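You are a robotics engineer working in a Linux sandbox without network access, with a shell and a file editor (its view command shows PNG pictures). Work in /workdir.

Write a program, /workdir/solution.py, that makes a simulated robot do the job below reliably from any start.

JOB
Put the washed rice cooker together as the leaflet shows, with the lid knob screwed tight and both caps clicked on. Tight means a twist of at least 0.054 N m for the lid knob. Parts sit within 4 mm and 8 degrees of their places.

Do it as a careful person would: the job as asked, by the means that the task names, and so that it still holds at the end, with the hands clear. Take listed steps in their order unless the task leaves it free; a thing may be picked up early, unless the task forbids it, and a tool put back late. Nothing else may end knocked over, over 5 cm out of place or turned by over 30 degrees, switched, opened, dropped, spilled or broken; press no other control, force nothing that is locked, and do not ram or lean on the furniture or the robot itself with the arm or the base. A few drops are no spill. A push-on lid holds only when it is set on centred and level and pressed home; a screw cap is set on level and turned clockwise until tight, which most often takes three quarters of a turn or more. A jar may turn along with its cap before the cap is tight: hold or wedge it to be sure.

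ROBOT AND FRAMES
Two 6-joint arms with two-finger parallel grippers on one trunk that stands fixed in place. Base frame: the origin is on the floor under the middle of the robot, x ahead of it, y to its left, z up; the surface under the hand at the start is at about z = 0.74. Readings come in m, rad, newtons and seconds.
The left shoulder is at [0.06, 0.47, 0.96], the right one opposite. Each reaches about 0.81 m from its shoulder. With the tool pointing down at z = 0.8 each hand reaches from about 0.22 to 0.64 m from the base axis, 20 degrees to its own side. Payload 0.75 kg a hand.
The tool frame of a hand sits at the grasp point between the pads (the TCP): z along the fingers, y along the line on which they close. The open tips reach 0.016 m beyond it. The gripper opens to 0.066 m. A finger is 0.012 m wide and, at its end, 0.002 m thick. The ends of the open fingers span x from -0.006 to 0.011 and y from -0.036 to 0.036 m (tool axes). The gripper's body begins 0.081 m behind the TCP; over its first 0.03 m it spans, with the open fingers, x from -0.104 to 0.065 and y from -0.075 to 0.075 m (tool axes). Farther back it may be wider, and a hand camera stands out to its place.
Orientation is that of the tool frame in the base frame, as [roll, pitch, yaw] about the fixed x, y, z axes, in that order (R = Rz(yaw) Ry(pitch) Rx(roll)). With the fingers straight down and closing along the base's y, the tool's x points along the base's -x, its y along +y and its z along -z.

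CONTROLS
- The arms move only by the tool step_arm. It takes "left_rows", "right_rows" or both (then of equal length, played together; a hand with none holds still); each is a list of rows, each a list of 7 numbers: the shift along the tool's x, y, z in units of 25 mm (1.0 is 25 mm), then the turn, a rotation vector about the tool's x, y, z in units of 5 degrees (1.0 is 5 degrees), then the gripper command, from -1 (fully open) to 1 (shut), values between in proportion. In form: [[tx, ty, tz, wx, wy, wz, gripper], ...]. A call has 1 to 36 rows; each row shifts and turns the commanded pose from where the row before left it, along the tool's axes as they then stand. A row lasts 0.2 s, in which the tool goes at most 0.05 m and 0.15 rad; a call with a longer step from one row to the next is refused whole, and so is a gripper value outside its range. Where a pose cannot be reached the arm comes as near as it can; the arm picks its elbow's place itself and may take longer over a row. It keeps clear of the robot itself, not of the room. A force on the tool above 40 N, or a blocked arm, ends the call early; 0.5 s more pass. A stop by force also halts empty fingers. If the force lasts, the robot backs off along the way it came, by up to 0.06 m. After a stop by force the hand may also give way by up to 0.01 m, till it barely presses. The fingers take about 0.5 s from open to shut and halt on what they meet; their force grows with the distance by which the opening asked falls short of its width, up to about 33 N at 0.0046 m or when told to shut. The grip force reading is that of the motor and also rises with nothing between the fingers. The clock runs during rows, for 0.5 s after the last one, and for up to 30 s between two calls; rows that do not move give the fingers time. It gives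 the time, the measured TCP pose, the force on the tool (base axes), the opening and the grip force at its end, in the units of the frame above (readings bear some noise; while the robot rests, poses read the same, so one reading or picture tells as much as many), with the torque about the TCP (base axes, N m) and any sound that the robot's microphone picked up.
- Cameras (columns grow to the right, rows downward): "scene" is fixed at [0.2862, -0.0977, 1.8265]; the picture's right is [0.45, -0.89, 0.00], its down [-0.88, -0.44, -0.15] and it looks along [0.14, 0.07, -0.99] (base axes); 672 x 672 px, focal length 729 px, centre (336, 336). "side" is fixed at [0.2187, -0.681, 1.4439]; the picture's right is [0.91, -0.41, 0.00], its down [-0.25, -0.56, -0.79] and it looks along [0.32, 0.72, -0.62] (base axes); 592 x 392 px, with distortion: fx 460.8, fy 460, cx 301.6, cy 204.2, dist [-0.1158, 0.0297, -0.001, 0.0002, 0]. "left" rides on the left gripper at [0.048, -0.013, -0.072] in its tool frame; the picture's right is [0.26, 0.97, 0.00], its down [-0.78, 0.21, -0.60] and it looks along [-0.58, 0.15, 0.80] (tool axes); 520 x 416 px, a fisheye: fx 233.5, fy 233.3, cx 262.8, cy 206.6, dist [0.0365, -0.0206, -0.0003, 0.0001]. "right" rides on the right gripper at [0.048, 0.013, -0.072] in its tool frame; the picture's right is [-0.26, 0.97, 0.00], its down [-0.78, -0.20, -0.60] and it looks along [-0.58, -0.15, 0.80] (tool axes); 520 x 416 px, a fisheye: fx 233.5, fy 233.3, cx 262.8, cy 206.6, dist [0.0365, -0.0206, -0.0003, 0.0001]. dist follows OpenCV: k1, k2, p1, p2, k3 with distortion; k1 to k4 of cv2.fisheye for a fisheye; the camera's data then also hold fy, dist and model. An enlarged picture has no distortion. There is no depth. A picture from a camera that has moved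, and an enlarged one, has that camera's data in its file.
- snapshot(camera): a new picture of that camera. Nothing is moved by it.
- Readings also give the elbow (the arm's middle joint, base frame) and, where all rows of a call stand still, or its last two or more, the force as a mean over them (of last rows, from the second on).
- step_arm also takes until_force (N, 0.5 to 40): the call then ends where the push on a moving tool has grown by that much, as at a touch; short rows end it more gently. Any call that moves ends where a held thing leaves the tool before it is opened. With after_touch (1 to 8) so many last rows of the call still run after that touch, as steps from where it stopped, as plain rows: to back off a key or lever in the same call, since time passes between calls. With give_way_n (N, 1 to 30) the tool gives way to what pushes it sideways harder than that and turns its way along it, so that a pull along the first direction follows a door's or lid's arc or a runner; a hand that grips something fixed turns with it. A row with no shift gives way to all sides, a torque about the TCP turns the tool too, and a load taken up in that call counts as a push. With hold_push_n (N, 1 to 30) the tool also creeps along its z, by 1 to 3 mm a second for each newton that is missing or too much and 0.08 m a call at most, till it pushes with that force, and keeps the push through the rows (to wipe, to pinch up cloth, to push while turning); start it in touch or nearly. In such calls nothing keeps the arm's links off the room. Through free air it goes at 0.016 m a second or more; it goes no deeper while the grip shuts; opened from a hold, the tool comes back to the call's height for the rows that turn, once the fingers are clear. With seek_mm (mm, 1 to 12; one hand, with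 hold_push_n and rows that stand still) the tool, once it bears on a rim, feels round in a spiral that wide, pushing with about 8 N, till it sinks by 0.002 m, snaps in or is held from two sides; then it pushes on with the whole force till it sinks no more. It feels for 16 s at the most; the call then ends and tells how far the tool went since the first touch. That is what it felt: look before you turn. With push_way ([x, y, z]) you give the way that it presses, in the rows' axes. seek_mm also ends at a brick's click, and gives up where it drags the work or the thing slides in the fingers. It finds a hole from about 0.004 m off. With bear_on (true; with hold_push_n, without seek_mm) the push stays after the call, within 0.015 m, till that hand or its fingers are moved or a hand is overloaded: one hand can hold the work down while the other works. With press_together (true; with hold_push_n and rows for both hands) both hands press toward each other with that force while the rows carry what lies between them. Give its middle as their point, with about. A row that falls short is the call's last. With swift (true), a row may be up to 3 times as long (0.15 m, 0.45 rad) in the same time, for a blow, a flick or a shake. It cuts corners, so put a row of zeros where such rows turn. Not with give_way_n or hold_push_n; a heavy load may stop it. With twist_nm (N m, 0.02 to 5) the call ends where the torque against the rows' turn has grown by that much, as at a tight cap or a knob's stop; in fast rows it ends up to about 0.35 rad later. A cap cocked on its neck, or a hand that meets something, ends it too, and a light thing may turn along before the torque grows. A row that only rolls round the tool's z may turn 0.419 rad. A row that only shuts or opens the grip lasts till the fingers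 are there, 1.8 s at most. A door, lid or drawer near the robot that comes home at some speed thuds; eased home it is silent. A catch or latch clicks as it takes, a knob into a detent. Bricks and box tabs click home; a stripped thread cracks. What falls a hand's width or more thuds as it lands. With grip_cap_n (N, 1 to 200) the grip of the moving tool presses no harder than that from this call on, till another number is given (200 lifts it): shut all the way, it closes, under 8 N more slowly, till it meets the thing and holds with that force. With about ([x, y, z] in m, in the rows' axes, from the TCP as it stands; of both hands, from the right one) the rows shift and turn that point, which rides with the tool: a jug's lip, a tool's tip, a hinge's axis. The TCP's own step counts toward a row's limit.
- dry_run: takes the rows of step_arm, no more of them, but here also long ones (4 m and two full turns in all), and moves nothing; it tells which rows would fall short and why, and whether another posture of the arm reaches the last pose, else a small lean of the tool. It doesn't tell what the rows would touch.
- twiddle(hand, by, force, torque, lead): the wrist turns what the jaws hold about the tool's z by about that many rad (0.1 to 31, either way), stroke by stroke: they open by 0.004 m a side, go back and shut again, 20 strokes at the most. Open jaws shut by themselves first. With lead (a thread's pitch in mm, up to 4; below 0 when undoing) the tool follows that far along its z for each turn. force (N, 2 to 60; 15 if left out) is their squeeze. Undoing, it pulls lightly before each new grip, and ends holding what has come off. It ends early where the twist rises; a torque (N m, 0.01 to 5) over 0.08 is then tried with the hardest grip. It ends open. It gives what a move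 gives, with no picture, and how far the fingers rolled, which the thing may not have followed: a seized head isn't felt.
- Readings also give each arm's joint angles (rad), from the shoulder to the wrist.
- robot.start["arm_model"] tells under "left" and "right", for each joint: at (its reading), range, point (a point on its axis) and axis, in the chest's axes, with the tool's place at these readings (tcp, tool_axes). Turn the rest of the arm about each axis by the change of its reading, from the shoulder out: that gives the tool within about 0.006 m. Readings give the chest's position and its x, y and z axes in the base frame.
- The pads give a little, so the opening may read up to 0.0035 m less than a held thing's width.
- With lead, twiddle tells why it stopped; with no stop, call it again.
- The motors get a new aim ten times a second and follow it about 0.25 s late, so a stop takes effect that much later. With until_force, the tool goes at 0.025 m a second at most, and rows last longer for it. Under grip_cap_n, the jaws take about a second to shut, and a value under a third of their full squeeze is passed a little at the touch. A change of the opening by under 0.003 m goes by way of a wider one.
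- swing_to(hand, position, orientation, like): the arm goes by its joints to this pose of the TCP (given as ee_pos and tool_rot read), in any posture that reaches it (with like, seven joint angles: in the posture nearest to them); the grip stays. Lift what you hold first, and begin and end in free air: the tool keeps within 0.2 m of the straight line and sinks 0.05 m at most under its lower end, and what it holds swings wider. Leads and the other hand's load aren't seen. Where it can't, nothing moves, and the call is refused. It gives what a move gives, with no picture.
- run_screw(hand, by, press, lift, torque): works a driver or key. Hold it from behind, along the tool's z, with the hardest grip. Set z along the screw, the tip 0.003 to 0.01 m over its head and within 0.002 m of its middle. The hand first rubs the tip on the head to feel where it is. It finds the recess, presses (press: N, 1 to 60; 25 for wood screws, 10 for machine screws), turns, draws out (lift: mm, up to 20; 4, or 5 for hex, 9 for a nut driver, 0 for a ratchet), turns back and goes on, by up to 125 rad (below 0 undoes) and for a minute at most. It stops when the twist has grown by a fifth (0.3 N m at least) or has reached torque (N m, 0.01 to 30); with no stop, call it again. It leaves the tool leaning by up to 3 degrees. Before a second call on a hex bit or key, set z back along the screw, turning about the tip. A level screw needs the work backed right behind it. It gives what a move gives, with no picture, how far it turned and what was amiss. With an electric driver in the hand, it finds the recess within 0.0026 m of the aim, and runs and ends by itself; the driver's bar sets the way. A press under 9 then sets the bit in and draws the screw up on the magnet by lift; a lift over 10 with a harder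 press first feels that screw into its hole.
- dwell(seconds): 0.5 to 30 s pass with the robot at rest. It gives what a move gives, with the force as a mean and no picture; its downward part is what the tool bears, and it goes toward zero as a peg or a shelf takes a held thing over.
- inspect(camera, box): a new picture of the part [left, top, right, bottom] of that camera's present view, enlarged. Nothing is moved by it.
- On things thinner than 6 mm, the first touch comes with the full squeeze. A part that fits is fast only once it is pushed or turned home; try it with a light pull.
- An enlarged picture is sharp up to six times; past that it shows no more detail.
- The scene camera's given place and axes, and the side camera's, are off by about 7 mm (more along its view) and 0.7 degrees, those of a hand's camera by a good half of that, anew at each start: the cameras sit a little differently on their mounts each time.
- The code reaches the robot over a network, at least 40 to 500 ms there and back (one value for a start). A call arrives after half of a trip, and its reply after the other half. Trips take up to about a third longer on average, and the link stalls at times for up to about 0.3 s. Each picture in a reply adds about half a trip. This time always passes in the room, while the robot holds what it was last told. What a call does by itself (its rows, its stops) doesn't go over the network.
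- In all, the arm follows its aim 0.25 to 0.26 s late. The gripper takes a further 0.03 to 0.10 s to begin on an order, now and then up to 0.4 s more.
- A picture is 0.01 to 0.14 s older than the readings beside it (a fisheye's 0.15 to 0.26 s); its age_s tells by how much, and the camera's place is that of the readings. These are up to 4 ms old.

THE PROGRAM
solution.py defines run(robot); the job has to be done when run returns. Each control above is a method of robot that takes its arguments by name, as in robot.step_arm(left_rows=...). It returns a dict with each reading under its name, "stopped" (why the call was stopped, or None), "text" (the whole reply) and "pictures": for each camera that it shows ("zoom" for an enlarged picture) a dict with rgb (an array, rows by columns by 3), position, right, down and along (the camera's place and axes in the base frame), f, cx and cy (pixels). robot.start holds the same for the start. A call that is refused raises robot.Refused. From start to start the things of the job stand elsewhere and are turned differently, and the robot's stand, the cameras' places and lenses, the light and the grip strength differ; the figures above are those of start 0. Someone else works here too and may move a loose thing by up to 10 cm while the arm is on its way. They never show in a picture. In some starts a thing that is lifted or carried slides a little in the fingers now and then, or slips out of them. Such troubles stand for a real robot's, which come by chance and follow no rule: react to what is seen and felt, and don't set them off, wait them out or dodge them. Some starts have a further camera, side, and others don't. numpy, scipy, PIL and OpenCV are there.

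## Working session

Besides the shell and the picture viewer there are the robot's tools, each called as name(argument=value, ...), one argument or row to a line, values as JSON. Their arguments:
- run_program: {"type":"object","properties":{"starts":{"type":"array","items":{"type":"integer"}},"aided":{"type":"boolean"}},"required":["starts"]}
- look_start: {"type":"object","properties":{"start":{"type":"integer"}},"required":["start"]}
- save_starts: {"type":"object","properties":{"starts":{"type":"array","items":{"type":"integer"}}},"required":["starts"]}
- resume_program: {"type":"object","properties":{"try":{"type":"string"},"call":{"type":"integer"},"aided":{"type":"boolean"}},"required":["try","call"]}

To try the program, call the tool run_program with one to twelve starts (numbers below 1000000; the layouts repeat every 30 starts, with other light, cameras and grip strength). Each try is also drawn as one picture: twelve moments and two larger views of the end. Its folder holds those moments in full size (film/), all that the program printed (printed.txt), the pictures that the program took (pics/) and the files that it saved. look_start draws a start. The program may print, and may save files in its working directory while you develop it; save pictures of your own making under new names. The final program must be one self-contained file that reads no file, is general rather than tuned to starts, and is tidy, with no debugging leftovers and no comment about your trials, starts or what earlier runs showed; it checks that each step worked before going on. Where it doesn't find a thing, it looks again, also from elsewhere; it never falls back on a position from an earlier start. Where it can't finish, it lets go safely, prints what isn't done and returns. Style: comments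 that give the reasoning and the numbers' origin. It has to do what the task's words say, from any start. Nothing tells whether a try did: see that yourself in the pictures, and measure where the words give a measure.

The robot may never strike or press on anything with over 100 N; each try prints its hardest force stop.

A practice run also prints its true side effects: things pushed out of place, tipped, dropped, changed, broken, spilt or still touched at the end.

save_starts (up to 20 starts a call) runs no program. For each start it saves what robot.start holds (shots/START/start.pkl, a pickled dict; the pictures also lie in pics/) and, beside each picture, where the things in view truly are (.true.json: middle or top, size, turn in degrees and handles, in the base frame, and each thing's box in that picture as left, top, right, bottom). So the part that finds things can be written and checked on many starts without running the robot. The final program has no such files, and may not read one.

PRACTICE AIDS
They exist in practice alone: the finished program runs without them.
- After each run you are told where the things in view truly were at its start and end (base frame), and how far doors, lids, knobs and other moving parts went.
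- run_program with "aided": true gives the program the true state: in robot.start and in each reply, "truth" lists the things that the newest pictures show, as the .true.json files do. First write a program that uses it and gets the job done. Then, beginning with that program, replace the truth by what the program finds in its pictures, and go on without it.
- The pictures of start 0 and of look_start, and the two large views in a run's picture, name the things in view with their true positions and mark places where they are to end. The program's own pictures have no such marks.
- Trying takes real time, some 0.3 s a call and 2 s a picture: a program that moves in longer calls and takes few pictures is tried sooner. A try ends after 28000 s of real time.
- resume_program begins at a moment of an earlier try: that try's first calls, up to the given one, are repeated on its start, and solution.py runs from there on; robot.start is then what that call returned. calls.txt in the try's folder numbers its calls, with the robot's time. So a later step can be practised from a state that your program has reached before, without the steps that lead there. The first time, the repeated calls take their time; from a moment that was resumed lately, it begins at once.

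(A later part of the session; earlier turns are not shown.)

```bash
cd /workdir && grep -h "VAR\|Error" runs/035_start{4,5,2,3}/notes.txt | cut -c1-150; for s in 5 3; do grep -v VAR runs/035_start$s/notes.txt | head -12 | cut -c1-170; done
```

```text
[207 162s] VAR 1 0.8 mean n,low,end,then,dz [  7.86 -12.66   5.29   2.4   -0.61] min low -55.3423969025294 sd dz 11.614208590256691
[207 162s] VAR 1 1.1 mean n,low,end,then,dz [ 6.71 -1.04  0.53  1.11  2.89] min low -4.441544791097929 sd dz 3.0670116768045723
[207 162s] VAR 1 1.5 mean n,low,end,then,dz [ 8.14 -1.27  0.38  1.43  0.99] min low -3.5340398500496306 sd dz 1.3919809622580694
[16 16s] el 0.36 n 11 low -19.8 end [ 0.6  0.4 -6.8] then [-1.1  0.1] dz -1.1 tilt 0.5 z [  7.2   2.1  -0.3   5.2  -3.6 -19.8  18.1  -8.7  -0.4  13.5  -6.8]
[25 22s] el 1.02 n 7 low -4.4 end [ 0.1  0.4 -0.1] then [-1.6  0.1] dz -0.5 tilt 0.9 z [18.3  6.4  5.8  1.9 -3.1 -4.4 -0.1]
[38 31s] el 1.50 n 11 low -3.5 end [-0.4  0.1  0.7] then [-1.1 -0.8] dz 0.7 tilt 1.2 z [15.8  7.   2.2  2.1 -0.1 -1.3 -3.5  1.5  1.7  1.1  0.7]
[52 43s] el 0.84 n 11 low -55.3 end [ 33.5  -4.4 -41.3] then [-2.1  8.9] dz -25.1 tilt 20.8 z [-55.3  -8.2  -0.3   3.2   1.6  -1.9  -0.5   0.    3.1   4.8 -41.3]
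[63 51s] el 0.95 n 9 low -1.3 end [ 0.2  0.3 -0.3] then [ 0.3 -0.1] dz 6.0 tilt 0.1 z [17.   8.   4.2  0.3  0.2 -0.2  0.  -1.3 -0.3]
[70 56s] el 1.50 n 5 low 1.0 end [-0.2 -0.3  1. ] then [0.5 0.7] dz 3.3 tilt 1.3 z [9.5 2.7 1.7 1.2 1. ]
[84 65s] el 0.63 n 11 low -7.0 end [ 1.2 -0.6 -2.1] then [-0.1  1.3] dz 0.9 tilt 1.2 z [ 8.4  4.   1.7 -1.1 -2.8  1.7  2.4 -7.   0.5 -2.8 -2.1]
[91 71s] el 1.00 n 5 low -0.4 end [-0.  -0.4 -0.4] then [ 1.  -0.1] dz 5.2 tilt 0.2 z [16.8  8.   6.7  0.2 -0.4]
[98 76s] el 1.48 n 5 low -0.2 end [-0.   0.4  0.3] then [-0.6 -0.5] dz 1.0 tilt 1.2 z [ 9.9  3.6  0.2 -0.2  0.3]
[105 81s] el 0.72 n 5 low -1.1 end [ 0.2  0.  -1.1] then [-0.4 -0.3] dz 1.3 tilt 0.1 z [14.8  4.1  2.4 -0.2 -1.1]
[119 91s] el 0.97 n 11 low -2.2 end [-0.1 -1.4 -0.7] then [-1.   0.6] dz -1.1 tilt 0.5 z [12.1  6.2 -0.3 -2.2 -2.2 -1.7  3.1  2.9  0.1 -1.7 -0.7]
[131 99s] el 1.48 n 10 low -2.3 end [-0.5 -0.1  1.3] then [-3.3  1.4] dz -1.5 tilt 1.4 z [13.4  4.3  1.5  1.3  1.1 -1.  -2.1 -2.3  0.1  1.3]
[25 20s] el 0.27 n 10 low -16.9 end [-0.3 -0.3  0.4] then [-0.9 -0.3] dz -10.7 tilt 0.5 z [ 10.8   6.6 -16.9  -0.2  -2.1   8.    5.2  -0.6  -9.    0.4]
[42 30s] el 1.02 n 7 low -1.3 end [-0.5  0.1 -0.2] then [0.2 0.2] dz 3.4 tilt 0.2 z [ 7.8  3.9  2.4 -1.3 -0.8  0.1 -0.2]
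[61 41s] el 1.51 n 8 low -0.3 end [ 0.4  0.3 -0.3] then [-0.2 -0.7] dz 2.2 tilt 1.5 z [15.   7.3  2.1  1.2  0.6 -0.2 -0.3 -0.3]
[89 70s] el 2.17 n 11 low -63.9 end [75.6 30.5 18.3] then [ 291.6 -199.4] dz -329.0 tilt 126.4 z [-55.8 -13.2  -0.8   1.1   2.2   6.2 -44.8   3.7  19.1 -63.9  18.3]
[90 71s]    >> stopped in row 10 (left hand): the force on the tool passed its limit at 40 N (the readings are from after the stop); the commanded pose is now the measure
[90 71s] Traceback (most recent call last):
  File "solution.py", line 1778, in run
    try: experiment(robot)
         ~~~~~~~~~~^^^^^^^
  File "solution.py", line 1845, in experiment
    a.follow([q-0.025*SHOULDER,q],pace=0.03);log=[]
    ~~~~~~~~^^^^^^^^^^^^^^^^^^^^^^^^^^^^^^^^
```

```bash
cd /workdir && ls && ls src exp dev && wc -l src/*.py && cat src/10_math.py src/20_shape.py
```

```text
bak
dev
exp
notes.txt
pics
runs
shots
solution.py
src
start0
t1.py
t2.py
t3.py
t4.py
t5.py
t6.py
t7.py
t8.py
t9.py
v
dev:
__pycache__
aims.py
arm.pkl
b2.py
ba.py
base.py
build.py
calls.py
cooker.json
fric.py
hook.py
joints.py
kin.py
models.py
mont.py
pick.py
plot.py
show.py
sim.py
slack.py
tau.py
tr.py
truth.py
world.json

exp:
e1.py
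e10.py
e11.py
e12.py
e13.py
e14.py
e15.py
e2.py
e3.py
e4.py
e5.py
e6.py
e7.py
e8.py
e9.py

src:
10_math.py
20_shape.py
30_view.py
40_arm.py
50_things.py
55_room.py
60_cell.py
70_plan.py
75_survey.py
80_hands.py
90_job.py
  100 src/10_math.py
  165 src/20_shape.py
  210 src/30_view.py
  313 src/40_arm.py
   75 src/50_things.py
   66 src/55_room.py
  149 src/60_cell.py
  196 src/70_plan.py
   85 src/75_survey.py
  231 src/80_hands.py
  132 src/90_job.py
 1722 total
import copy
import itertools

import cv2
import numpy as np
from scipy.optimize import least_squares, nnls
from scipy.spatial import ConvexHull
from scipy.spatial.transform import Rotation

MM = 1e-3
DEG = np.pi / 180
X, Y, Z = np.eye(3)


# ---------------------------------------------------------------- poses

def turn(vector):
    return cv2.Rodrigues(np.asarray(vector, float))[0]


def turn_vector(matrix):
    return Rotation.from_matrix(matrix[:3, :3]).as_rotvec()


def turns(axis, angles):
    """Rotation matrices about one axis."""
    cross = np.cross(np.eye(3), axis)
    angles = np.asarray(angles, float)[..., None, None]
    return np.eye(3) + np.sin(angles) * cross + (1 - np.cos(angles)) * (cross @ cross)


def frame(rotation=np.eye(3), place=(0, 0, 0)):
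    """A pose, or a stack of poses."""
    pose = np.zeros(np.broadcast_shapes(rotation.shape[:-2], np.shape(place)[:-1]) + (4, 4))
    pose[..., :3, :3], pose[..., :3, 3], pose[..., 3, 3] = rotation, place, 1
    return pose


def shift(vector):
    return frame(place=vector)


def spin(vector):
    return frame(turn(vector))


def inverse(pose):
    back = pose[..., :3, :3].swapaxes(-1, -2)
    return frame(back, -(back @ pose[..., :3, 3:])[..., 0])


def carry(pose, points):
    if pose.ndim > 2:
        return points @ pose[..., :3, :3].swapaxes(-1, -2) + pose[..., None, :3, 3]
    return np.asarray(points, float) @ pose[:3, :3].T + pose[:3, 3]


def nudged(pose, step):
    """The pose shifted by step[:3] and turned about its own origin by step[3:], in the outer axes."""
    return frame(turn(step[3:]) @ pose[:3, :3], pose[:3, 3] + step[:3])


def gap(a, b):
    """The step that takes pose a to pose b (see nudged)."""
    return np.r_[b[:3, 3] - a[:3, 3], turn_vector(b[:3, :3] @ a[:3, :3].T)]


def norm(vectors):
    return np.linalg.norm(vectors, axis=-1)


def unit(vectors):
    return vectors / (norm(vectors)[..., None] + 1e-12)


def dot(a, b):
    return (a * b).sum(-1)


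def heading(vector):
    return np.arctan2(vector[..., 1], vector[..., 0])


def wrap(angle, period=2 * np.pi):
    return (angle + period / 2) % period - period / 2


def tilt(pose):
    return np.arccos(np.clip(pose[..., 2, 2], -1, 1))



def between(a, b, count):
    """Poses on the straight way from a to b, without a."""
    return np.array([nudged(a, gap(a, b) * share) for share in np.arange(1, count + 1) / count])


def tool_pose(place, course, lean=0.0):
    """Fingers down, then leant so that they point along the course. The hand's camera is on the near side."""
    return frame(turns(Z, course) @ turns(Y, np.pi - lean), place)

# ---------------------------------------------------------------- shapes

def cuboid(x0, x1, y0, y1, z0, z1):
    return [[(x0, y0, z), (x1, y0, z), (x1, y1, z), (x0, y1, z)] for z in (z0, z1)]


class Shape:
    """A rigid thing as the edges that a picture shows of it and the solids that hide them.

    Sizes are given in mm. An edge sample is a row of: point, tangent, the normals of the two faces
    that meet there, and the radius to which the edge is rounded.
    """

    def __init__(self):
        self.edges, self.blocks, self.cones, self.turned = np.zeros((0, 13)), [], [], []
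        self.skin = np.zeros((0, 3))  # points on its surface

    def add_edge(self, points, tangent, face_a, face_b, radius):
        columns = [np.broadcast_to(c, points.shape) for c in (points, tangent, face_a, face_b)]
        self.edges = np.vstack([self.edges, np.column_stack(columns + [np.full(len(points), radius)])])

    def convex(self, ends, radius, spacing, sign):
        """Adds the edges of the solid between two like polygons and gives its planes."""
        a, b = np.array(ends, float) * MM
        n = len(a)
        faces = [a, b] + [np.array([a[i], a[(i + 1) % n], b[(i + 1) % n], b[i]]) for i in range(n)]
        normals = [unit(np.cross(f[1] - f[0], f[2] - f[0]) * 1e6) for f in faces]
        normals = [m * np.sign(m @ (f[0] - np.vstack([a, b]).mean(0))) for m, f in zip(normals, faces)]
        for i in range(n if spacing else 0):
            j = (i + 1) % n
            for p, q, f, g in ((a[i], a[j], 0, i + 2), (b[i], b[j], 1, i + 2), (a[j], b[j], i + 2, j + 2)):
                count = max(1, int(norm(q - p) / MM / spacing + 0.37))
                share = 0.08 + 0.84 * (np.arange(count) + 0.5) / count
                self.add_edge(p + share[:, None] * (q - p), unit(q - p), sign * normals[f], sign * normals[g],
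                              radius * MM)
        return np.array([[*m, m @ f[0]] for m, f in zip(normals, faces)])

    def block(self, ends, radius=0.0, hollow=None, spacing=1.5):
        outer = self.convex(ends, radius, spacing, 1)
        inner = None
        if hollow is not None:
            inner = self.convex(hollow, 0, spacing, -1)
            # The hollow's mouth lies in a face of the block, which is one of the faces at its edges.
            for plane in outer:
                for columns in (slice(6, 9), slice(9, 12)):
                    at_mouth = abs(self.edges[:, :3] @ plane[:3] - plane[3]) < 1e-6
                    self.edges[at_mouth & (self.edges[:, columns] @ plane[:3] < -0.999), columns] = plane[:3]
                inner[abs(inner - plane).max(1) < 1e-6, 3] += 1
            inner[:, 3] += 0.05 * MM
        self.blocks.append((outer, inner))
        low, high = np.array(ends, float) * MM
        rings = np.linspace(low, high, 5)
        self.skin = np.vstack([self.skin, np.linspace(rings, np.roll(rings, 1, 1), 4, False).reshape(-1, 3)])
        return self

    def hull(self, points):
        """A solid that only hides things."""
        self.blocks.append((ConvexHull(np.array(points, float) * MM).equations * [1, 1, 1, -1], None))
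        return self

    def lathe(self, profile, at=(0, 0), count=48):
        """A turned solid about z. The profile (r, z, rounding) runs outward below and inward on top.

        A corner without a rounding shows no usable edge.
        """
        corners = np.array([p[:2] for p in profile], float) * MM
        along = unit(np.diff(corners, axis=0) * 1e3)
        outward = np.column_stack([along[:, 1], -along[:, 0]])
        angle = np.arange(count) * 2 * np.pi / count
        radial = np.column_stack([np.cos(angle), np.sin(angle), 0 * angle])
        middle = np.array([*at, 0]) * MM
        for i in range(1, len(profile) - 1):
            if len(profile[i]) == 3:
                faces = [radial * r + Z * z for r, z in outward[i - 1:i + 1]]
                self.add_edge(middle + radial * corners[i, 0] + Z * corners[i, 1], np.cross(Z, radial), *faces,
                              profile[i][2] * MM)
        self.cones += [(middle, *p, *q) for p, q in zip(corners, corners[1:])]
        self.turned.append((middle, np.vstack([corners[:1] * [0, 1], corners, corners[-1:] * [0, 1]])))
        self.skin = np.vstack([self.skin] + [middle + r * radial[::count // 16] + z * Z for r, z in corners if r])
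        return self

    def distance(self, points):
        """From each point to the solid, below zero inside. Off a block's corners it comes out a little short."""
        least = np.full(len(points), np.inf)
        for outer, inner in self.blocks:
            away = (points @ outer[:, :3].T - outer[:, 3]).max(1)
            if inner is not None:
                away = np.maximum(away, (inner[:, 3] - points @ inner[:, :3].T).min(1))
            least = np.minimum(least, away)
        for middle, corners in self.turned:
            r, z = norm(points[:, :2] - middle[:2]), points[:, 2]
            square, inside = np.full(len(points), np.inf), np.zeros(len(points), bool)
            for (r0, z0), (dr, dz) in zip(corners, np.diff(corners, axis=0)):
                if dr or dz:
                    share = np.clip(((r - r0) * dr + (z - z0) * dz) / (dr * dr + dz * dz), 0, 1)
                    square = np.minimum(square, (r - r0 - share * dr) ** 2 + (z - z0 - share * dz) ** 2)
                if dz:
                    inside ^= ((z > z0) != (z > z0 + dz)) & (r < r0 + (z - z0) * dr / dz)
            least = np.minimum(least, np.where(inside, -1, 1) * np.sqrt(square))
        return least

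    def hides(self, eye, points):
        ray = points - eye
        end = 1 - 0.3 * MM / norm(ray)
        hidden = np.zeros(len(points), bool)

        def span(planes):
            rate = ray @ planes[:, :3].T + 1e-12
            meet = (planes[:, 3] - planes[:, :3] @ eye) / rate
            return (np.where(rate < 0, meet, 0).max(1).clip(0),
                    np.minimum(np.where(rate > 0, meet, 1).min(1), end))

        for outer, inner in self.blocks:
            enter, leave = span(outer)
            hit = enter < leave
            if inner is not None:
                free_from, free_to = span(inner)
                hit &= (free_from > enter) | (free_to < leave)
            hidden |= hit
        for middle, r0, z0, r1, z1 in self.cones:
            start = eye - middle
            if abs(z1 - z0) < 1e-6:
                t = (z0 - start[2]) / (ray[:, 2] + 1e-12)
                r = norm(start[:2] + t[:, None] * ray[:, :2])
                hidden |= (t > 0) & (t < end) & ((r - r0) * (r - r1) < 0)
                continue
            slope = (r1 - r0) / (z1 - z0)
            r_start, r_rate = r0 + slope * (start[2] - z0), slope * ray[:, 2]
            a = dot(ray[:, :2], ray[:, :2]) - r_rate ** 2 + 1e-15
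            b = ray[:, :2] @ start[:2] - r_start * r_rate
            square = b * b - a * (start[:2] @ start[:2] - r_start ** 2)
            for root in (-1, 1):
                t = (-b + root * np.sqrt(abs(square))) / a
                z = start[2] + t * ray[:, 2]
                hidden |= (square > 0) & (t > 0) & (t < end) & ((z - z0) * (z - z1) < 0)
        return hidden

    def outline(self, eye):
        """Edge points and tangents as seen from the eye, a point just outside of each, and whether
        the edge faces the eye at all and is a border of the silhouette."""
        point, tangent, a, b, radius = np.split(self.edges, [3, 6, 9, 12], axis=1)
        sight = unit(point - eye)
        shows_a, shows_b = dot(a, sight) < 0, dot(b, sight) < 0
        middle = unit(a + b)
        # On a rounded edge the silhouette lies where the sight line grazes the rounding.
        graze = unit(np.cross(tangent, sight))
        graze *= np.sign(dot(graze, middle))[:, None]
        border = shows_a != shows_b
        seen = point + radius * (np.where(border[:, None], graze, middle) - middle / dot(middle, a)[:, None])
        rows = [(seen, tangent, point + 0.15 * MM * middle, shows_a | shows_b, border)]
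        for centre, r0, z0, r1, z1 in self.cones:
            if z1 - z0 > max(2 * abs(r1 - r0), 4 * MM) and min(r0, r1) > 0:
                start = eye - centre
                cosine = (r0 + (r1 - r0) / (z1 - z0) * (start[2] - z0)) / (norm(start[:2]) + 1e-9)
                share = np.linspace(0.2, 0.8, int(np.clip((z1 - z0) / (2 * MM) + 0.37, 3, 10)))[:, None]
                for side in (-1, 1):
                    angle = heading(start) + side * np.arccos(np.clip(cosine, -1, 1))
                    radial = np.array([np.cos(angle), np.sin(angle), 0])
                    low, high = centre + r0 * radial + z0 * Z, centre + r1 * radial + z1 * Z
                    line = low + share * (high - low)
                    there = np.full(len(line), abs(cosine) < 0.95)
                    rows.append((line, 0 * line + unit(high - low), line + 0.15 * MM * radial, there, there))
        return [np.concatenate(column) for column in zip(*rows)]
```

```bash
cd /workdir && cat src/40_arm.py
```

```text
# ---------------------------------------------------------------- arms

# Link lengths from robot.start["arm_model"]: the upper arm is 0.3 m long with a 0.06 m kink.
UPPER_ARM, KINK, FOREARM, HAND = np.hypot(0.3, 0.06), np.arctan2(0.06, 0.3), 0.3, 0.1997
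REAL_JOINTS = [0, 1, 3, 4, 5, 6]  # the third of the seven readings is a dummy
# Friction gives each joint a play: half of the way that its aim must go back before it follows (rad, measured).
# The shoulder also hangs below its aim, by so much for each metre that the elbow, the wrist and the tool
# reach out, and its play grows by a share of that.
PLAY = np.array([2.1, 4.5, 6.0, 3.2, 4.0, 3.4]) * 1e-3
SAG_PER_M, PLAY_PER_SAG = (0.015, 0.0184, 0.0173), 0.72
SHOULDER = np.eye(6)[1]
SHOULDER_STIFFNESS = 230  # N m/rad, from the force readings while pressing
# How far the true arm may be from the read one: joint zeros, sag (shoulder, elbow, wrist), base, tool.
ARM_DOUBT = np.r_[0.03, 0.02, 0.02, 0.07, 0.03, 0.03, 0.02, 0.01, 0.01, [0.015] * 3, [0.006] * 3, [0.002] * 3, [0.007] * 3]
OPEN = 0.066
PAD = np.array([2.5, 0, 10]) * MM  # the middle of the pads' front part, in the tool's axes


def finger_edges(width):
    """The sharp edges of both fingers that the hand's camera sees, measured in its pictures."""
    shape = Shape()
    lines = [((-2.4, 0, 16), (-22.1, 5.5, -40), 24), ((-2.4, 0, 16), (7.3, 0, 16), 6),
             ((7.3, 1.9, 16), (14.6, 17.8, -20), 18)]
    for side in (-1, 1):
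        for start, end, count in lines:
            start, end = (np.array([start, end]) * MM + Y * width / 2) * [1, side, 1]
            shape.add_edge(np.linspace(start, end, count + 2)[1:-1], unit(end - start), X, X, 0)
    return shape


def finger_screen(width):
    """A little more than what the fingers hide from the hand's camera."""
    tip = [(-3.4, -0.7, 17), (8.3, -0.7, 17), (8.3, 3, 17), (-3.4, 3, 17),
           (-23, 4.7, -40), (-24, 27, -40), (20, 29.5, -40), (22, 4.7, -40)]
    root = [(-17, 3, -22), (19, 3, -22), (19, 21, -22), (31, 5, -38), (31, 29, -38), (32, 6, -52), (32, 30, -52),
            (-29, 5, -52), (-29, 30, -52), (-20, 7, -85), (20, 7, -85), (-20, 30, -85), (20, 30, -85)]
    shape = Shape()
    for side, corners in itertools.product((-1, 1), (tip, root)):
        shape.hull((np.array(corners) + Y * width / MM / 2) * [1, side, 1])
    return shape


class Trouble(Exception):
    """A step went wrong in a way that calls for letting go and a fresh look."""


class Arm:
    """One arm. Joints are as they are read; `pose` and `solve` go between them and where the fingers truly are."""

    def __init__(self, robot, name):
        self.robot, self.name = robot, name
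        self.sign = -1 if name == 'left' else 1
        model = robot.start['arm_model'][name]
        self.shoulder = np.array(robot.start['chest position']) + model['point'][1]
        self.low, self.high = np.array(model['range'])[REAL_JOINTS].T
        self.low[4] = 0.12  # a wrist that stays bent one way never passes its singular pose
        self.base, self.mount = np.eye(4), np.eye(4)
        self.sightings = []
        self.set_errors(np.zeros(len(ARM_DOUBT)))
        self.lead = np.zeros(6)  # how far each joint's aim is ahead of it
        self.opening, self.heard = OPEN, ''
        self.take_reading(robot.start)
        self.lens = Lens(robot.start['pictures'][name])
        self.camera = inverse(self.read_pose) @ self.lens.pose

    # -- geometry

    def links(self, joints):
        """The elbow, the wrist and the tool's pose of an arm without errors, in the base frame."""
        q = np.moveaxis(joints, -1, 0)
        waist = turns(Z, self.sign * q[0])
        elbow = self.shoulder + UPPER_ARM * (waist @ turns(Y, q[1] + KINK))[..., 2]
        fore = waist @ turns(Y, q[1] + q[2])
        wrist = elbow + FOREARM * fore[..., 2]
        hand = fore @ turns(Z, self.sign * q[3]) @ turns(Y, q[4]) @ turns(Z, self.sign * q[5])
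        return elbow, wrist, frame(hand, wrist + HAND * hand[..., 2])

    def unfold(self, pose):
        """The joints of an arm without errors for a pose in the base frame."""
        wrist = pose[..., :3, 3] - HAND * pose[..., :3, 2] - self.shoulder
        span = norm(wrist)
        rise = np.arccos(np.clip((UPPER_ARM ** 2 + span ** 2 - FOREARM ** 2) / (2 * UPPER_ARM * span), -1, 1))
        bend = np.arccos(np.clip((span ** 2 - UPPER_ARM ** 2 - FOREARM ** 2) / (2 * UPPER_ARM * FOREARM), -1, 1))
        upper = np.arctan2(norm(wrist[..., :2]), wrist[..., 2]) - rise
        hand = (turns(Z, heading(wrist)) @ turns(Y, upper + bend)).swapaxes(-1, -2) @ pose[..., :3, :3]
        return np.stack([self.sign * heading(wrist), upper - KINK, bend + KINK, self.sign * heading(hand[..., 2]),
                         tilt(hand), self.sign * np.arctan2(hand[..., 2, 1], -hand[..., 2, 0])], -1)

    def set_errors(self, errors):
        self.errors = errors
        self.origin = nudged(np.eye(4), errors[9:15]) @ self.base
        self.tool = nudged(np.eye(4), errors[15:])

    def bent(self, joints):
        """What each joint truly has more than it reads: its zero's error and its sag under the arm's weight."""
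        upper, fore = joints[..., 1] + KINK, joints[..., 1] + joints[..., 2]
        hand = np.sin(fore) * np.cos(joints[..., 4]) + np.cos(fore) * np.sin(joints[..., 4]) * np.cos(joints[..., 3])
        more = np.zeros(joints.shape) + self.errors[:6]
        more[..., 1] += self.errors[6] * (0.5 * np.sin(upper) + 0.3 * np.sin(fore) - 0.5)
        more[..., 2] += self.errors[7] * (np.sin(fore) - 1 + 0.2 * hand)
        more[..., 4] += self.errors[8] * hand
        return more

    def pose(self, joints=None):
        joints = self.joints if joints is None else joints
        return self.origin @ self.links(joints + self.bent(joints))[2] @ self.tool

    def solve(self, poses):
        true = self.unfold(inverse(self.origin) @ poses @ inverse(self.tool))
        return true - self.bent(true - self.bent(true))

    def room(self, joints):
        """How far the joints are from their ends and the elbow from straight (rad); below zero is out of reach."""
        straight = KINK + 0.17 + max(0, -self.errors[2])
        return np.minimum(np.minimum(joints - self.low, self.high - joints).min(-1) - 0.04, joints[..., 2] - straight)

    def learn(self, joints, fit):
        """Takes in a sighting of the fixed things, which showed them at fit.pose instead of at the origin."""
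        # The model can't follow the arm more closely than 0.4 mm and 0.1 degrees at the hand.
        seen = inverse(fit.pose) @ self.pose(joints)
        lever = np.eye(6)
        lever[:3, 3:] = np.cross(seen[:3, 3], np.eye(3))
        doubt = lever @ np.linalg.inv(fit.info + np.eye(6)) @ lever.T + np.diag([0.4 * MM] * 3 + [0.1 * DEG] * 3) ** 2
        self.sightings.append((joints, seen, np.linalg.cholesky(np.linalg.inv(doubt)).T))

        def misfit(errors):
            self.set_errors(errors)
            return np.concatenate([errors / ARM_DOUBT] + [w @ gap(s, self.pose(q)) for q, s, w in self.sightings])

        self.set_errors(least_squares(misfit, self.errors, x_scale=ARM_DOUBT, loss='soft_l1', f_scale=2.5).x)

    # -- moves

    def take_reading(self, reply):
        self.reply = reply
        # The pose is given more finely than the joints are.
        rotation = Rotation.from_euler('xyz', reply[self.name + '_tool_rot']).as_matrix()
        self.read_pose = frame(rotation, reply[self.name + '_ee_pos'])
        self.joints = self.unfold(self.read_pose)
        self.width = reply[self.name + '_width']

    def reaches(self, joints):
        """How far the elbow, the wrist and the tool stand out from the shoulder."""
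        elbow, wrist, tool = self.links(joints)
        outward = turns(Z, self.sign * joints[..., 0])[..., 0]
        return np.stack([dot(p - self.shoulder, outward) for p in (elbow, wrist, tool[..., :3, 3])], -1)

    def sag(self, joints):
        return (self.reaches(joints) @ SAG_PER_M)[..., None] * SHOULDER

    def play(self, joints):
        return PLAY + PLAY_PER_SAG * self.sag(joints)

    def strain(self, joints, push):
        """The further lead of the shoulder that presses the hand down by so many newtons."""
        return push * self.reaches(joints)[..., 2:] / SHOULDER_STIFFNESS * SHOULDER

    def row(self, step=np.zeros(6)):
        return [*map(float, step[:3] / 0.025), *map(float, step[3:] / (5 * DEG)), float(1 - 2 * self.opening / OPEN)]

    def send(self, rows, **options):
        for first in range(0, len(rows), 36):
            self.take_reading(self.robot.step_arm(**{self.name + '_rows': rows[first:first + 36]}, **options))
            self.heard += ' '.join(line for line in self.reply['text'].splitlines() if line.startswith('heard'))
            if self.reply['stopped']:
                self.lead = self.sag(self.joints)  # a stop sets the aim to the reading
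                raise Trouble(self.reply['stopped'])

    def follow(self, path, pace=0.045, rest=2, push=0.0, **options):
        """Goes through the joint postures of the path, at most `pace` metres a row, making up for the joints' play."""
        start = self.joints
        path = np.vstack([start, path])
        path = np.vstack([start] + [np.linspace(a, b, int(abs(b - a).max() / 0.02) + 2)[1:]
                                    for a, b in zip(path, path[1:])])
        turned, slacks = start, [np.clip(self.lead / self.play(start), -1, 1)]
        for joints in path[1:]:
            moved = abs(joints - turned) > 3e-4
            slacks.append(np.where(moved, np.sign(joints - turned), slacks[-1]))
            turned = np.where(moved, joints, turned)
        aims = path + self.play(path) * slacks + self.strain(path, push)
        self.drive(np.vstack([start + self.lead, aims[1:]]), pace, rest, **options)
        play = self.play(self.joints)
        self.lead = np.where(SHOULDER * push, self.lead, np.clip(self.lead, -play, play))
        # A shoulder that has just moved freely is at the end of its play, however wide that is here.
        way, since = slacks[-1][1], np.flatnonzero(np.r_[True, np.array(slacks)[1:, 1] != slacks[-1][1]])[-1]
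        asked, went = way * (path[-1, 1] - path[since, 1]), way * (self.joints[1] - path[since, 1])
        if not push and went > max(2e-3, min(0.5 * asked, 0.008)):
            self.lead[1] = way * play[1]

    def drive(self, aims, pace, rest, **options):
        """Leads the joints' aims through these postures, of which the first is the present aim."""
        last, aims = aims[-1], aims - self.sag(aims)
        poses = self.links(aims)[2]
        steps = np.array([gap(a, b) for a, b in zip(poses, poses[1:])])
        cost = np.max([norm(steps[:, :3]) / pace, norm(steps[:, 3:]) / min(0.14, 6 * pace),
                       abs(np.diff(aims, axis=0)).max(1) / 0.2], 0)
        way = np.r_[0, np.cumsum(cost + 1e-9)]
        # The first and the last row of a long way are half as long, which spares what is carried a jolt.
        sizes = np.ones(int(np.ceil(way[-1]))) if way[-1] < 3 else np.r_[0.5, np.ones(int(way[-1])), 0.5]
        marks = np.r_[0, np.cumsum(sizes)] / sizes.sum() * way[-1]
        poses = self.links(np.column_stack([np.interp(marks, way, column) for column in aims.T]))[2]
        rows = [self.row(gap(np.eye(4), inverse(a) @ b)) for a, b in zip(poses, poses[1:])]
        self.send(rows + [self.row()] * rest, **options)
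        self.lead = last - self.joints

    def rates(self, point):
        """The step (see nudged) of a point of the tool for each radian of each joint, as columns."""
        poses = self.pose(self.joints + np.vstack([np.zeros(6), 1e-5 * np.eye(6)])) @ shift(point)
        return np.column_stack([gap(poses[0], pose) for pose in poses[1:]]) / 1e-5

    def miss(self, goal, point):
        return gap(self.pose() @ shift(point), goal @ shift(point))

    def small_change(self, miss, point, lever=0.03):
        """The joints' turns that best make up a small miss of a point of the tool.

        A joint that has to turn back does so only roughly, and the shoulder hardly at all, so these are
        spared, at the cost of a slight tilt: a degree weighs as much as half a millimetre.
        """
        weights = np.array([1, 1, 0.35, lever, lever, lever])
        rates = weights[:, None] * self.rates(point)
        rough = norm(rates.T) * np.array([0.8, 0, 2.5, 2, 2, 2]) * 1e-3
        best = np.inf, None
        for ways in itertools.product((1, -1), (1,), *[(1, -1)] * 4):
            sizes, left = nnls(np.vstack([rates * ways, 0.012 * np.eye(6)]), np.r_[weights * miss, np.zeros(6)])
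            back = (sizes > 0) * np.clip(1 - ways * self.lead / self.play(self.joints), 0, 2) / 2
            best = min(best, (np.hypot(left, norm(back * rough)), sizes * ways), key=lambda b: b[0])
        return best[1]

    def lower(self, goal, point, height=0.0, within=0.8 * MM, way=Z):
        """Comes down along a way, in ever shorter steps, till a point of the tool is that high over its place at the goal."""
        for _ in range(10):
            miss = self.miss(goal, point)
            above, aside = -miss[2] - height, miss[:3] - way * miss[2]
            if above < 1.2 * MM and norm(aside) < within and norm(miss[3:]) < 4 * DEG:
                break
            miss[:3] = aside - way * (min(0.6 * above, 0.03) if above > 3 * MM else max(above - 0.5 * MM, 0))
            change = self.small_change(miss, point, 0.03 + 4 * np.clip(above, 0, 0.02))
            self.follow([self.joints + change], pace=0.008)
        return self.miss(goal, point)

    def bear(self, change=np.zeros(6), push=0.0, pace=0.008, rest=2, **options):
        """A small move in touch with something, with the shoulder pressing the hand down by `push` newtons."""
        play = self.play(self.joints)
        lead = np.where(abs(change) > 3e-4, np.sign(change) * play, self.lead)
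        lead = np.where(SHOULDER, play + self.strain(self.joints, push), lead)
        self.drive(self.joints + np.array([self.lead, change + lead]), pace, rest, **options)
        self.lead = np.where(SHOULDER, self.lead, np.clip(self.lead, -play, play))

    def line(self, pose, **options):
        """Goes straight to the pose."""
        here = self.pose()
        self.follow(self.solve(between(here, pose, int(norm(gap(here, pose)[:3]) / 0.01) + 1)), **options)

    def set_fingers(self, opening, **options):
        self.opening = float(np.clip(opening, 0, OPEN))
        self.send([self.row()] * 2, **options)

    def check_hold(self, width):
        """The pads give by up to 3.5 mm; empty fingers shut to almost nothing, and press just as hard."""
        if not (max(width - 4.5 * MM, 0.8 * MM) < self.width < width + 2.5 * MM and self.reply[self.name + '_grasp_force'] > 10):
            raise Trouble('the fingers do not hold it')

    def grip(self, width):
        self.set_fingers(0)
        if self.reply[self.name + '_grasp_force'] < 20:  # the gripper is sometimes slow to begin
            self.set_fingers(0)
        self.check_hold(width)

    # -- the hand's camera

    def eye_pose(self, tool=None):
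        return (self.pose() if tool is None else tool) @ self.mount @ self.camera

    def view(self, box=None):
        """A picture, placed by the arm's model."""
        if box is None:
            reply = self.robot.snapshot(camera=self.name)
        else:
            reply = self.robot.inspect(camera=self.name, box=[int(b) for b in box])
        view = View(reply['pictures'][self.name if box is None else 'zoom'])
        view.pose, view.tool = self.eye_pose(), self.pose()
        view.screens = [(finger_screen(self.width), view.tool)]
        return view

    def close_view(self, point, radius):
        """An enlarged picture of a ball in the world, if the camera has it in view."""
        self.lens.pose = self.eye_pose()
        box = self.lens.box_around(point, radius)
        return None if box is None else self.view(box)

    def find_fingers(self):
        """The camera sits a few millimetres off on its mount; the fingers in its pictures tell how."""
        views, shapes = [], []
        for opening in (0.028, OPEN):
            self.set_fingers(opening)
            view = self.view(FINGER_BOX)
            view.pose, view.screens = inverse(self.pose()) @ view.pose, []
            views.append(view)
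            shapes.append(finger_edges(self.width))
        spread = [4 * MM] * 3 + [0.4 * DEG] * 3
        starts = [pose for depth in (-4, 0, 4) for _, pose in
                  slides(views[0], shapes[0], shift(unit(PAD - views[0].eye) * depth * MM), 9 * MM, 2)]
        fit = max((refine(views, shapes, start, spread, (20, 14, 9, 6, 4, 3), np.eye(4)) for start in starts),
                  key=lambda f: f.score)
        if fit.score > 0.4:
            self.mount = inverse(fit.pose) @ self.mount
        return fit


FINGER_BOX = (150, 90, 380, 320)  # the part of a hand's picture that holds the open fingers
```

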